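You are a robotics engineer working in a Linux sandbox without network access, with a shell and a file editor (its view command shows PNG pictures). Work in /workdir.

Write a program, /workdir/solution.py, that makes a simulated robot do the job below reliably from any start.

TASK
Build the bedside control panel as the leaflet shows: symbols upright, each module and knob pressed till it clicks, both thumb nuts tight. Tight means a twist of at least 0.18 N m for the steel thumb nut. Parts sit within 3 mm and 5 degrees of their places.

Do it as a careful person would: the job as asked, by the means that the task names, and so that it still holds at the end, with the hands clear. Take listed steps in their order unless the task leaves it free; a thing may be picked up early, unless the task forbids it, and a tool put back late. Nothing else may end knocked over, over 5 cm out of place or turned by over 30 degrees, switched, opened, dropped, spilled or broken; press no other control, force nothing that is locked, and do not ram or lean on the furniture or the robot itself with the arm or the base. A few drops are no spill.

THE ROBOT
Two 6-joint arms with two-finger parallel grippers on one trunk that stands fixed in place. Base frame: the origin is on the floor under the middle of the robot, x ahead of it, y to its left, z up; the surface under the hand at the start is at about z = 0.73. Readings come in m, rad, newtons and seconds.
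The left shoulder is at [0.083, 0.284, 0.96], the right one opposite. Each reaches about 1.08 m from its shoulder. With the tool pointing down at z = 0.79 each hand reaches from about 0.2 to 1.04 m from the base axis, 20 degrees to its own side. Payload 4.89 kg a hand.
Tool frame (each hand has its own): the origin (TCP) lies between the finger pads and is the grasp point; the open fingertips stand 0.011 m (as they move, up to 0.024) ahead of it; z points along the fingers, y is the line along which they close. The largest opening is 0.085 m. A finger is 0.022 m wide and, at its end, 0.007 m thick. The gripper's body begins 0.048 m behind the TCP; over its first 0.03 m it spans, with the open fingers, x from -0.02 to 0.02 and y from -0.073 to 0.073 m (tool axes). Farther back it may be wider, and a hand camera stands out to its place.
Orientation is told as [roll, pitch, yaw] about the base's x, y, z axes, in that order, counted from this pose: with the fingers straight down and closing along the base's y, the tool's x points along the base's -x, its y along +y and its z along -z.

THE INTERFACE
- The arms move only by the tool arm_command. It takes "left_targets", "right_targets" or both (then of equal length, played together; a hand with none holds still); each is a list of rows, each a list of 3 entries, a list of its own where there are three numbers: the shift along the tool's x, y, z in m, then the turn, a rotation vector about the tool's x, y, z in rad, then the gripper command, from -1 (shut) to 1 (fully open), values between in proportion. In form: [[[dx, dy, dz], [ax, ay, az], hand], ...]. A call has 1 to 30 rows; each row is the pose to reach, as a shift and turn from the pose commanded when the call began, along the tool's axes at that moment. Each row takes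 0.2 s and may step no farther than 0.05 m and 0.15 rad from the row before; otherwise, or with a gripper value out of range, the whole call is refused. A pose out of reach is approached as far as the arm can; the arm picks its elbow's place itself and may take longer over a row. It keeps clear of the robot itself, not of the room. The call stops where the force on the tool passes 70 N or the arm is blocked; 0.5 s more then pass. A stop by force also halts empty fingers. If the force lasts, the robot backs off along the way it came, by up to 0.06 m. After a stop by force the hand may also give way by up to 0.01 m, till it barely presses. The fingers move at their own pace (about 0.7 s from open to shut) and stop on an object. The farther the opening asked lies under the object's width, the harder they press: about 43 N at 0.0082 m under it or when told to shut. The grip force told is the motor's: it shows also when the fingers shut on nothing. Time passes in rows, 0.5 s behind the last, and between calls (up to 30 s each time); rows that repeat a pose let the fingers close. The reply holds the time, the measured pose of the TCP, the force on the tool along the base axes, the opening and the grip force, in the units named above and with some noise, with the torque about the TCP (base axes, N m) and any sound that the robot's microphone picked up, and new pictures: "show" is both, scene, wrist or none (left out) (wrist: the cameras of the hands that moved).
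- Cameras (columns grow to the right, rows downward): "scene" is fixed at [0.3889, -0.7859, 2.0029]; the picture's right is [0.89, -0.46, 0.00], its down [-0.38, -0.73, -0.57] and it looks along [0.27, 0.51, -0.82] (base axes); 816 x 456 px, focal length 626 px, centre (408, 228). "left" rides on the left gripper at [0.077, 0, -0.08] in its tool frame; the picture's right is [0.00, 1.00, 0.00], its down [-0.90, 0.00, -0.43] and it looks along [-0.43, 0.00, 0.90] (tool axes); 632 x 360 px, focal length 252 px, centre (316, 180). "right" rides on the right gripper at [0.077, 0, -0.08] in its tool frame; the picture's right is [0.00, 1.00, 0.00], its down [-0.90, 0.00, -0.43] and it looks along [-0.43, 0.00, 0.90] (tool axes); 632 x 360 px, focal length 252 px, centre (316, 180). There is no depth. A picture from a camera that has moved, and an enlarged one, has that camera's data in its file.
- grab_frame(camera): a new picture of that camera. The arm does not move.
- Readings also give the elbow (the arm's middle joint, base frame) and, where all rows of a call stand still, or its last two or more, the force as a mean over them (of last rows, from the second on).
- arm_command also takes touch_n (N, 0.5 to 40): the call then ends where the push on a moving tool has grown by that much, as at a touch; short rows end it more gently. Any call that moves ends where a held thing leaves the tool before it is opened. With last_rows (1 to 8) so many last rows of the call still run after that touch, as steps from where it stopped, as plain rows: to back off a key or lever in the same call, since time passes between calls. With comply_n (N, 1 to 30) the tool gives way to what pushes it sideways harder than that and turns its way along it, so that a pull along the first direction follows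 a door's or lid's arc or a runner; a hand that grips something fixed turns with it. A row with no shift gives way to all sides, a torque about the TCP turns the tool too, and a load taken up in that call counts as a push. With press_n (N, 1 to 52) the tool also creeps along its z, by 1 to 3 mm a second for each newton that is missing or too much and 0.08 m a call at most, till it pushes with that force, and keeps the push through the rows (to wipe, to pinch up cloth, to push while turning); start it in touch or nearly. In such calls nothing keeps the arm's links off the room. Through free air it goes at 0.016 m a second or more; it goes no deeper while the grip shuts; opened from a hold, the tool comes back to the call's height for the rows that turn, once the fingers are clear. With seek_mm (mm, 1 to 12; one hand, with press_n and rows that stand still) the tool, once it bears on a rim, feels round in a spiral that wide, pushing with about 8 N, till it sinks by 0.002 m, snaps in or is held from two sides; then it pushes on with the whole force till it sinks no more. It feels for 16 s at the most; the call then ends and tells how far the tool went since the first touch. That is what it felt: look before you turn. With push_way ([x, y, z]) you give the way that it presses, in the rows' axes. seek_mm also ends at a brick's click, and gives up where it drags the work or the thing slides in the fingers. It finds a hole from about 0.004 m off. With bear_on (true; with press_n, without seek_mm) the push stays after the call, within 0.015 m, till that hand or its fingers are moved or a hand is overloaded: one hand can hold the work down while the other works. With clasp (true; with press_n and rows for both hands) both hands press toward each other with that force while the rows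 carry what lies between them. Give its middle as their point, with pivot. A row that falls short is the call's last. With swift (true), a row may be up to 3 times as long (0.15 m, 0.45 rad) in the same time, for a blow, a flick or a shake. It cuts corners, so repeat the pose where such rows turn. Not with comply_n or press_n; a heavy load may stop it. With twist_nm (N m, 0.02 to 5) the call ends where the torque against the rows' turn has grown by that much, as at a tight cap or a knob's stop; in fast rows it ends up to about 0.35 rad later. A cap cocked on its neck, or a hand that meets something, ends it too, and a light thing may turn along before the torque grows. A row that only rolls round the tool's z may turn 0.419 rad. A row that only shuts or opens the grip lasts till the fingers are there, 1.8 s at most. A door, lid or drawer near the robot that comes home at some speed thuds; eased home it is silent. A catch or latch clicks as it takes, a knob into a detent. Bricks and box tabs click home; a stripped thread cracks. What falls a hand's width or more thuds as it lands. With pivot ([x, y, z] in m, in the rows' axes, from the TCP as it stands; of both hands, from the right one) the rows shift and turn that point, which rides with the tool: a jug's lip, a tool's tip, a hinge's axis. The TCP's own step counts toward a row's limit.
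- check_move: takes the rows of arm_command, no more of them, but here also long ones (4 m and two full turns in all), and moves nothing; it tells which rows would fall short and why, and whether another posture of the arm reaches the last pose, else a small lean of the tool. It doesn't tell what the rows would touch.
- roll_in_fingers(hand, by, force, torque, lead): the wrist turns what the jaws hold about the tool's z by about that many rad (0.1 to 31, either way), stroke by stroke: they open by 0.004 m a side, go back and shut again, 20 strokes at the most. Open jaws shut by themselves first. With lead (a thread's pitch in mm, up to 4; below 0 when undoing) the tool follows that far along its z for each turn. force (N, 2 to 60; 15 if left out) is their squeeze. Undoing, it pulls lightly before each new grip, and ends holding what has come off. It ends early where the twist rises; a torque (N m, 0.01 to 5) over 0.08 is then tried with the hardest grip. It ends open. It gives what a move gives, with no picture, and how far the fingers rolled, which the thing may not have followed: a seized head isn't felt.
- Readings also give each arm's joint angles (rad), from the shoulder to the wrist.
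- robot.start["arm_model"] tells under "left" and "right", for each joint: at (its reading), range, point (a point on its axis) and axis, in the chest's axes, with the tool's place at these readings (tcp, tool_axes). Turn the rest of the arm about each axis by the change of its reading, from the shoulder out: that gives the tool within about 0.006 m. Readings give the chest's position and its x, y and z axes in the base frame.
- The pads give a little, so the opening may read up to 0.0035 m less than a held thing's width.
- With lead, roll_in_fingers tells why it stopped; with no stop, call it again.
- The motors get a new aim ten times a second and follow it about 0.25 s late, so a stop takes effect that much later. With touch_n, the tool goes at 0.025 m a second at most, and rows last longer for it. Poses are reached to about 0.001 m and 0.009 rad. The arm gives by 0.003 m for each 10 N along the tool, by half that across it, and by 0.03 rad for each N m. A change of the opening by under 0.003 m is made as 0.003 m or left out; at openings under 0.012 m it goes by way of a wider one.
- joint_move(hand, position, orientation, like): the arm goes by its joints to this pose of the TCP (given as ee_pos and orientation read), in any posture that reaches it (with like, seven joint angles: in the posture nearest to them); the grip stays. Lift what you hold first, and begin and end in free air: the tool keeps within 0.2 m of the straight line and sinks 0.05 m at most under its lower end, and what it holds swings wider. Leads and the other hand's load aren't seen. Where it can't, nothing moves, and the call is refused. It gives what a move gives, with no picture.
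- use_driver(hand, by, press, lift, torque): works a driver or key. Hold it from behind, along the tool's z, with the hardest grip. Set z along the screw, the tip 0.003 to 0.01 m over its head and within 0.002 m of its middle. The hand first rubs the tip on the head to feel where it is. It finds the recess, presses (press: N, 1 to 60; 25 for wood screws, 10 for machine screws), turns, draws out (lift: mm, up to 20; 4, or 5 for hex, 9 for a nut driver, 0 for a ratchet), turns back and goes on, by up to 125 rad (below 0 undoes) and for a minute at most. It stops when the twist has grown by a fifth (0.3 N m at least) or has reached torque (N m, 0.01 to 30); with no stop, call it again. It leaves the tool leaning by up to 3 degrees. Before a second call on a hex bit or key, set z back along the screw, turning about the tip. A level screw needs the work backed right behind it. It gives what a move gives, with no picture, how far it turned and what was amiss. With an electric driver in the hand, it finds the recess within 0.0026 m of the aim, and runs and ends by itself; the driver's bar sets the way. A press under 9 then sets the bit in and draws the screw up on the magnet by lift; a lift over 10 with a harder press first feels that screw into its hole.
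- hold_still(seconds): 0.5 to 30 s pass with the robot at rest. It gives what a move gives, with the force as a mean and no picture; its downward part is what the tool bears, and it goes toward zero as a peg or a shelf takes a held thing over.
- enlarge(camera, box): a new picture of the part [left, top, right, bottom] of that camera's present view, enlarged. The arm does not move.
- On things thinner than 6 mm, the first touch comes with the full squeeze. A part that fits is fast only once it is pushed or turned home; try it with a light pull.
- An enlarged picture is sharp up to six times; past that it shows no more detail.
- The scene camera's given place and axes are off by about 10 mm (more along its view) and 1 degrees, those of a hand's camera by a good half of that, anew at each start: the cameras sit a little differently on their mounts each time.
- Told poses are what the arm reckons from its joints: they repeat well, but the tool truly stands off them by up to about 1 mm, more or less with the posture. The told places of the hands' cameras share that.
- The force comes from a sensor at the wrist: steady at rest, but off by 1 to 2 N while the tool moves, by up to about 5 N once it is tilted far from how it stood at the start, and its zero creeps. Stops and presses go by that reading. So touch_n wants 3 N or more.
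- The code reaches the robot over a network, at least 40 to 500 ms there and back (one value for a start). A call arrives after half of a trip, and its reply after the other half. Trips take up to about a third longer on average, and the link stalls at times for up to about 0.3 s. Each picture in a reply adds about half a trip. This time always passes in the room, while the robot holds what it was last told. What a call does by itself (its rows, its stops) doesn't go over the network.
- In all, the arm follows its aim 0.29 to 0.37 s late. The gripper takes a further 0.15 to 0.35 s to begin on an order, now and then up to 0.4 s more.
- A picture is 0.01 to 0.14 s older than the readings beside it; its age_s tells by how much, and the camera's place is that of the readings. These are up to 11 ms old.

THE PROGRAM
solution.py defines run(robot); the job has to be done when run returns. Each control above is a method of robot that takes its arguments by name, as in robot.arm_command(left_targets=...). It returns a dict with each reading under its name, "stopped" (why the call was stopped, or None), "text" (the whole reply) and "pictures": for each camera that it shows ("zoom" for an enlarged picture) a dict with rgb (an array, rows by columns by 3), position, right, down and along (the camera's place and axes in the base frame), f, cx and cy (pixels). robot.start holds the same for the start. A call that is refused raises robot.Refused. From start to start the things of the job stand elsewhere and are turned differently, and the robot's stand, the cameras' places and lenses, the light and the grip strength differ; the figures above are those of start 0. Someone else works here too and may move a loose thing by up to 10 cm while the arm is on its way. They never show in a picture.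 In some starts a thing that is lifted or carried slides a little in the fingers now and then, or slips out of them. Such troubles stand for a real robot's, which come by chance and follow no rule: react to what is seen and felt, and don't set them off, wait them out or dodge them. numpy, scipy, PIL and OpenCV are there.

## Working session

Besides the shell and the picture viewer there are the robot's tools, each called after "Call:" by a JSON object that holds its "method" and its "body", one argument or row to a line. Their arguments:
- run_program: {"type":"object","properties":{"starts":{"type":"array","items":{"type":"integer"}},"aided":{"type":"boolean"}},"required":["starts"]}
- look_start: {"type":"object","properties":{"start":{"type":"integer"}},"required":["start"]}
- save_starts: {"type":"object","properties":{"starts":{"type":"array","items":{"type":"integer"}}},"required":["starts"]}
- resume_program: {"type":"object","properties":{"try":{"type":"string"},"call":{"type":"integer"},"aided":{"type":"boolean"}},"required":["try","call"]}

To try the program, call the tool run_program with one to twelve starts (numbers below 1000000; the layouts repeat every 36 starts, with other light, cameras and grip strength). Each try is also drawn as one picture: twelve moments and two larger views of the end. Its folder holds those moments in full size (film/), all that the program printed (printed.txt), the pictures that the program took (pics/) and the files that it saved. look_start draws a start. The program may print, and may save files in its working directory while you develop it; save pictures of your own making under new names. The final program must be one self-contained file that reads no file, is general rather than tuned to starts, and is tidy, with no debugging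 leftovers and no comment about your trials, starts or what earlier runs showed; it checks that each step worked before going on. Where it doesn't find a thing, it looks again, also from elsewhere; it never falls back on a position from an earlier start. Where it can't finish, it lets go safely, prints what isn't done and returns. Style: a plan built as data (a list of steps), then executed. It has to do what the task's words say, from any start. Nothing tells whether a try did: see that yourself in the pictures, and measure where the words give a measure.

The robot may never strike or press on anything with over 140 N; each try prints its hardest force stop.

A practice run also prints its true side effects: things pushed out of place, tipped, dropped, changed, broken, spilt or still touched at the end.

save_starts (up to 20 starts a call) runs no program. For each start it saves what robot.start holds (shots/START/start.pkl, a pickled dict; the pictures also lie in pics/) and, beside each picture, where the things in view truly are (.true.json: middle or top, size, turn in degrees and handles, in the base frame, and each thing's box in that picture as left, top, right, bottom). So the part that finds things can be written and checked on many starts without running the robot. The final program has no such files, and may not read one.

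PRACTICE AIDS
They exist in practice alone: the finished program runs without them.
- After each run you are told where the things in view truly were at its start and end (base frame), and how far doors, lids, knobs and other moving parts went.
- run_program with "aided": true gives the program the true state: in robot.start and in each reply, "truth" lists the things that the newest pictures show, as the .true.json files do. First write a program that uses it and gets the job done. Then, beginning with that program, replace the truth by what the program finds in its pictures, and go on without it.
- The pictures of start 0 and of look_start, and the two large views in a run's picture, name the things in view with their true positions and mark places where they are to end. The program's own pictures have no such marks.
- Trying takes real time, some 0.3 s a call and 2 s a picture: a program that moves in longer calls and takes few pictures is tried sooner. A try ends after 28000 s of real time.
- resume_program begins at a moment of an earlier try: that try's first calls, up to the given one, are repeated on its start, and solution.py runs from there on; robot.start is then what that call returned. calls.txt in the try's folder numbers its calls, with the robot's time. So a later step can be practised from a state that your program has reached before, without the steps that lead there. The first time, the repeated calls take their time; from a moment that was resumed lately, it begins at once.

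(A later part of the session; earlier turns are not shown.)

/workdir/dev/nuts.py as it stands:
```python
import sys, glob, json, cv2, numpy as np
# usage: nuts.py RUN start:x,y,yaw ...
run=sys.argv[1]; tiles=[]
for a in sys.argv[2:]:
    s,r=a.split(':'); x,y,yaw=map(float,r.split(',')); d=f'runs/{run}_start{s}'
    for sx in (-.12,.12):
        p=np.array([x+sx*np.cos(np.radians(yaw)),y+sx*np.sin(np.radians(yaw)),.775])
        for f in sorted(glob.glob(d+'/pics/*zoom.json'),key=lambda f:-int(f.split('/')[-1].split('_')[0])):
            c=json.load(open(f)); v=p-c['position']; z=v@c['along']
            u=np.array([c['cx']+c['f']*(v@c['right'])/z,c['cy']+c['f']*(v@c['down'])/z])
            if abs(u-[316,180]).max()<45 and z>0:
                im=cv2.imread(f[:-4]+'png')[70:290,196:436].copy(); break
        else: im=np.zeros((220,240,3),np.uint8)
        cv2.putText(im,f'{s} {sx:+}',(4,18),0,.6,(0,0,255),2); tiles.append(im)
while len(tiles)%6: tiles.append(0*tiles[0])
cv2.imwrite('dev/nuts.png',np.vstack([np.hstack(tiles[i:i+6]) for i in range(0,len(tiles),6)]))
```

View /workdir/dev/p334.png

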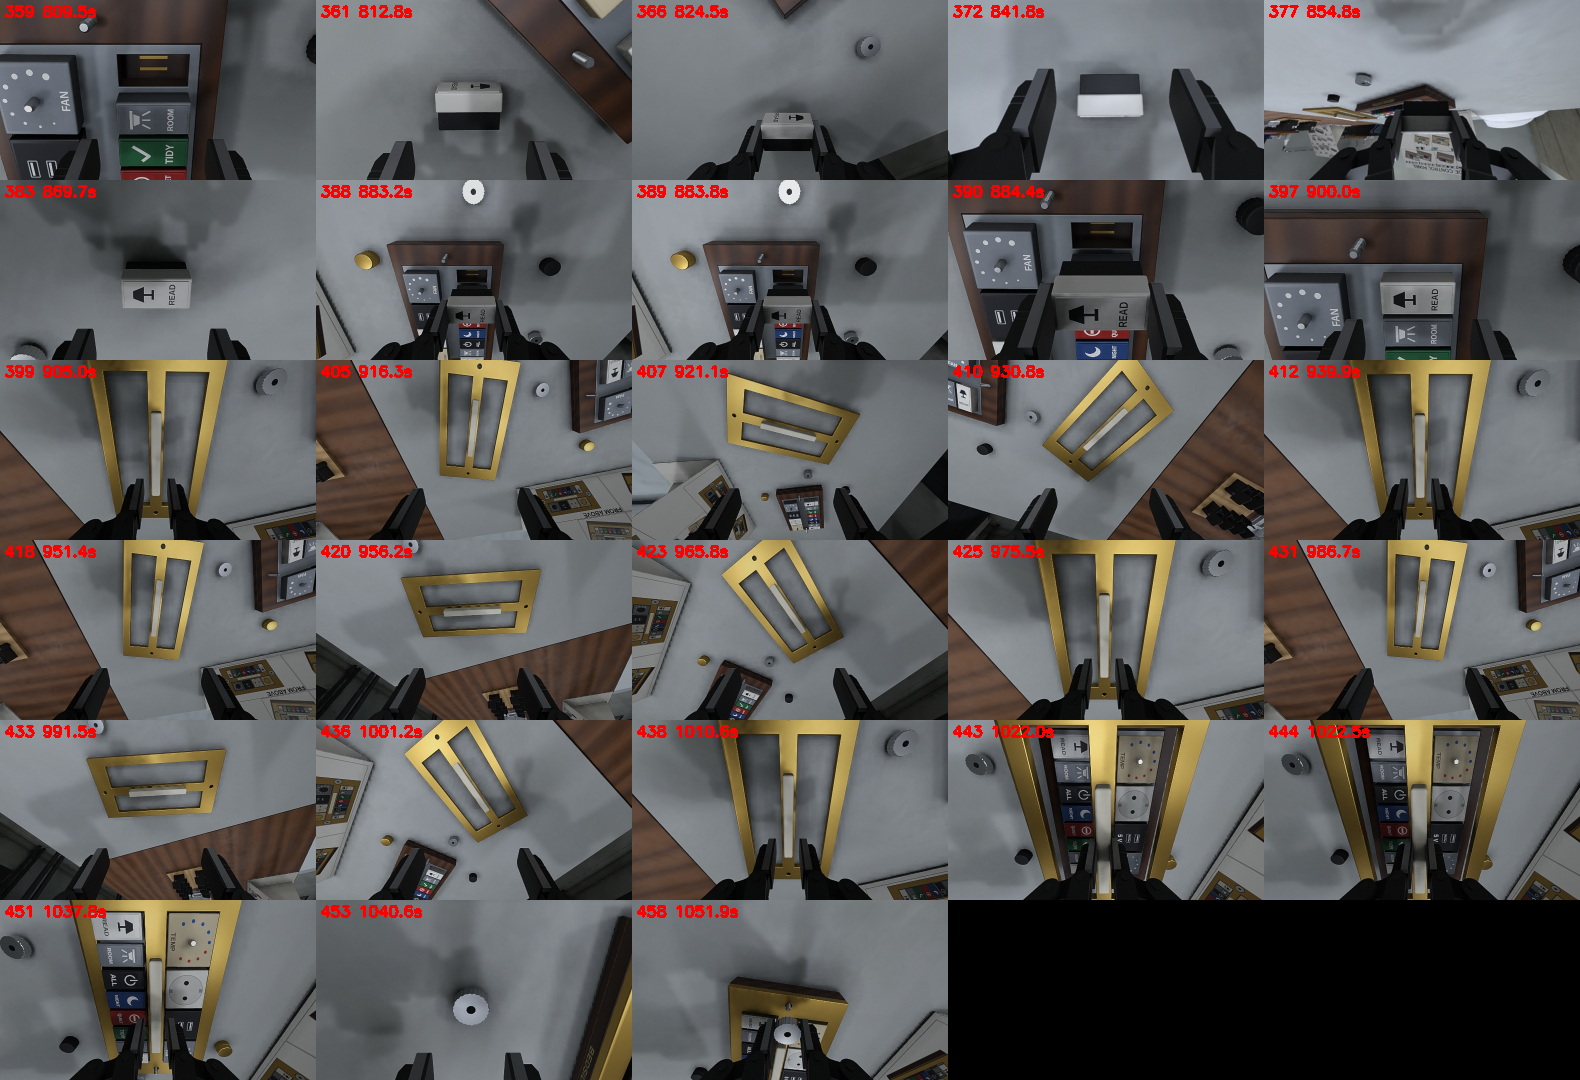

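```bash
cd /workdir; cmp src/main.py solution.py && cmp src/main.py runs/043_start334/solution.py && echo same; cat > solution.py <<'EOF'
def show(tag, r):
    print(tag, r['clock'], 'z', r['right_ee_pos'][2], 'w', r['right_width'], 'grip', r['right_gripper_force'], 'F', r['right_ft_force'], 'T', r['right_torque'], r.get('stopped'), r.get('heard'))
def run(robot):
    r = robot.start; show('start', r)
    z0 = r['right_ee_pos'][2]
    def move(dz, g, n, **k):
        return robot.arm_command(right_targets=[[[0, 0, -dz * i / n], [0, 0, 0], g] for i in range(1, n + 1)] + [[[0, 0, -dz], [0, 0, 0], g]], **k)
    for k in range(6):
        r = move(0.07, -1, 2); show('lift', r)
        if r['right_width'] > 0.008:
            r = robot.hold_still(seconds=1); show('  held', r)
            r = move(z0 - r['right_ee_pos'][2], -1, 8, touch_n=6)
            r = move(0, -0.45, 1)
        else:
            r = move(0, -0.45, 1)
        r = move(z0 - r['right_ee_pos'][2], -0.45, 8, touch_n=6)
        r = robot.arm_command(right_targets=[[[0, 0, 0], [0, 0, 0], -1]]); show('  shut', r)
EOF
```

```text
same
```

Call:
{"method": "resume_program", "body": {
  "try": "043_start334",
  "call": 401
}}

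```text
start 334: the program ran to its end; ended at 980 s after 30 calls; force stops 0; side effects: panel plate is still touched; picture: runs/044_start334/film.png
truly, at the start (base frame, m): bedside panel base middle [0.786, -0.102, 0.752], turned -83.0 degrees; face plate middle [0.821, -0.45, 0.743], turned 161.0 degrees; reading lamp switch middle [0.737, 0.193, 0.741], turned 1.0 degrees; ceiling light switch middle [0.594, 0.254, 0.741], turned -18.0 degrees; master switch middle [0.835, 0.438, 0.741], turned -66.0 degrees; night light switch middle [0.905, 0.091, 0.741], turned 40.0 degrees; privacy switch middle [0.574, 0.043, 0.741], turned -123.0 degrees; maid call switch middle [0.926, -0.006, 0.741], turned -1.0 degrees; ceiling light switch middle [0.679, 0.257, 0.741], turned 74.0 degrees; reading lamp switch middle [0.783, 0.094, 0.741], turned 141.0 degrees; thermostat module middle [0.84, 0.293, 0.748], turned -65.0 degrees; thermostat knob middle [0.92, -0.193, 0.738], turned -48.0 degrees; socket module middle [0.941, -0.124, 0.744], turned 95.0 degrees; charger module middle [0.926, 0.252, 0.744], turned 23.0 degrees; fan speed module middle [1.049, 0.127, 0.748], turned -13.0 degrees; fan speed knob middle [0.646, -0.216, 0.738], turned 97.0 degrees
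truly, at the end (base frame, m): bedside panel base middle [0.786, -0.102, 0.752], turned -83.0 degrees; face plate middle [0.822, -0.449, 0.743], turned 161.0 degrees; reading lamp switch middle [0.742, -0.017, 0.756], turned -83.0 degrees; ceiling light switch middle [0.745, -0.042, 0.756], turned -84.0 degrees; master switch middle [0.748, -0.068, 0.756], turned -83.0 degrees; night light switch middle [0.751, -0.093, 0.756], turned -84.0 degrees; privacy switch middle [0.754, -0.118, 0.756], turned -83.0 degrees; maid call switch middle [0.757, -0.144, 0.756], turned -84.0 degrees; ceiling light switch middle [0.76, -0.169, 0.756], turned -83.0 degrees; reading lamp switch middle [0.763, -0.194, 0.756], turned -83.0 degrees; thermostat module middle [0.811, -0.022, 0.761], turned -83.0 degrees; thermostat knob middle [0.92, -0.193, 0.738], turned -48.0 degrees; socket module middle [0.817, -0.072, 0.756], turned 97.0 degrees; charger module middle [0.823, -0.123, 0.756], turned -84.0 degrees; steel thumb nut middle [0.614, -0.054, 0.737], turned 152.0 degrees; steel thumb nut middle [0.774, -0.298, 0.737], turned -167.0 degrees
start 911.2 z 0.7705 w 0.0128 grip 41.5 F [-0.1, 0.9, -0.1] T [-0.19, 0.06, 0.06] None None
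lift 912.6 z 0.8402 w 0.0 grip 31.1 F [-0.1, 0.8, -0.9] T [-0.1, 0.0, 0.0] stopped in row 3 (right hand): the held thing left the tool; the commanded pose is now the measured one None
  shut 920.4 z 0.7707 w 0.0128 grip 40.9 F [-0.1, 0.7, -0.2] T [-0.11, -0.1, -0.01] None None
lift 921.8 z 0.8407 w 0.0 grip 33.2 F [0.2, 0.5, -0.4] T [-0.05, 0.02, 0.03] stopped in row 3 (right hand): the held thing left the tool; the commanded pose is now the measured one None
  shut 929.5 z 0.7708 w 0.0128 grip 41.0 F [0.8, 0.3, -0.4] T [0.08, 0.17, 0.0] None None
lift 930.9 z 0.8395 w 0.0 grip 33.0 F [0.5, 0.6, -1.1] T [-0.07, 0.06, 0.0] stopped in row 3 (right hand): the held thing left the tool; the commanded pose is now the measured one None
  shut 938.5 z 0.7706 w 0.0128 grip 41.0 F [0.3, 0.9, -0.4] T [-0.14, -0.03, 0.0] None None
lift 940.0 z 0.84 w 0.0128 grip 41.2 F [0.0, 0.9, -3.0] T [-0.08, 0.0, 0.0] None None
  held 941.9 z 0.8399 w 0.0128 grip 40.8 F [0.2, 0.6, -3.1] T [-0.06, 0.03, -0.01] None None
  shut 951.9 z 0.7708 w 0.0128 grip 40.7 F [0.5, 1.0, -0.3] T [-0.14, -0.09, 0.01] None None
lift 953.5 z 0.8409 w 0.0128 grip 40.9 F [0.1, 0.5, -3.2] T [-0.04, 0.01, 0.02] None None
  held 955.3 z 0.8408 w 0.0128 grip 40.8 F [-0.1, 0.9, -3.2] T [-0.1, -0.02, 0.02] None None
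  shut 965.7 z 0.7695 w 0.0128 grip 40.9 F [-0.5, 1.0, -0.7] T [-0.19, 0.05, -0.02] None None
lift 967.3 z 0.8399 w 0.0128 grip 40.6 F [0.1, 0.7, -3.3] T [-0.06, 0.0, 0.01] None None
  held 969.2 z 0.8399 w 0.0128 grip 40.4 F [0.2, 0.9, -3.3] T [-0.09, 0.03, 0.0] None None
  shut 979.5 z 0.7707 w 0.0128 grip 40.7 F [0.4, 0.8, 0.0] T [-0.18, 0.01, -0.07] None None
```

```bash
cd /workdir; cp src/main.py solution.py; cmp solution.py runs/043_start334/solution.py && echo restored
```

```text
restored
```

```bash
cd /workdir; python dev/nuts.py 043 324:.674,-.074,-113 325:.81,.002,-97 326:.605,-.002,8 327:.744,-.009,-96 328:.565,-.102,-166 329:.752,-.062,-171 330:.599,-.111,-99 331:.659,-.102,126 332:.624,.021,3 333:.726,-.053,-96 334:.786,-.102,-83 335:.781,-.017,-90
cat runs/04[23]_start*/printed.txt | sed -E 's/.*(slipped out|no longer where|fingers missed|fingers met|is tight|is built|Not done).*/\1/' | sort | uniq -c; grep -l slipped runs/04[23]_start*/printed.txt | wc -l; grep -h tight runs/04[23]_start*/printed.txt | sort | sed -n '1p;$p'; cmp solution.py runs/042_start312/solution.py && cmp solution.py runs/043_start335/solution.py && echo "final file = tested file"; tail -3 solution.py
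```

```text
      1 fingers met
      4 fingers missed
     24 is built
     48 is tight
      7 no longer where
     14 slipped out
8
A thumb nut is tight at 0.32 N m.
A thumb nut is tight at 0.49 N m.
final file = tested file

def run(robot):
    Worker(robot).carry_out(PLAN)
```

View /workdir/dev/nuts.png

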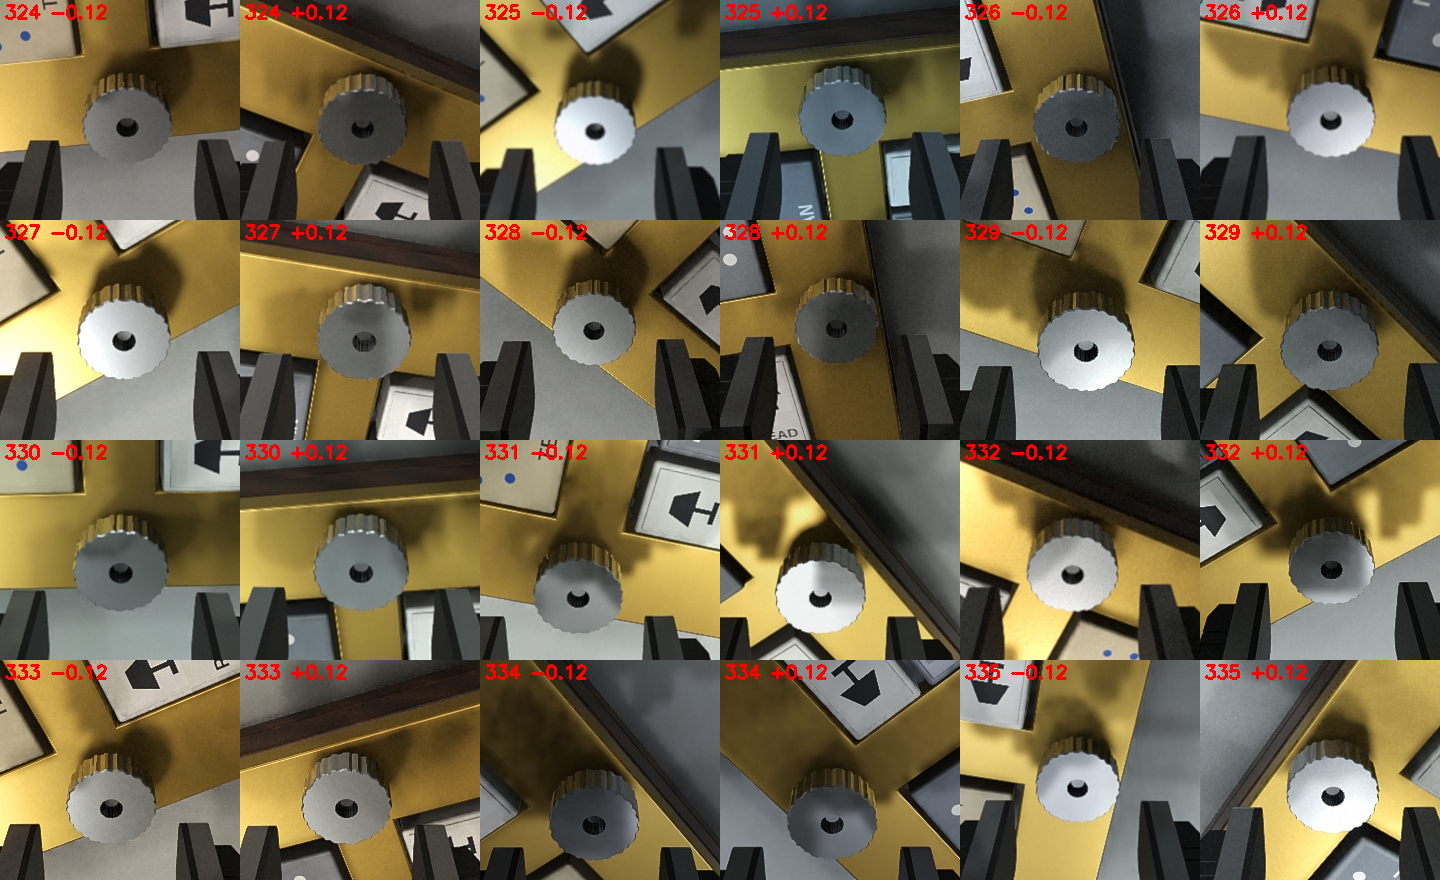

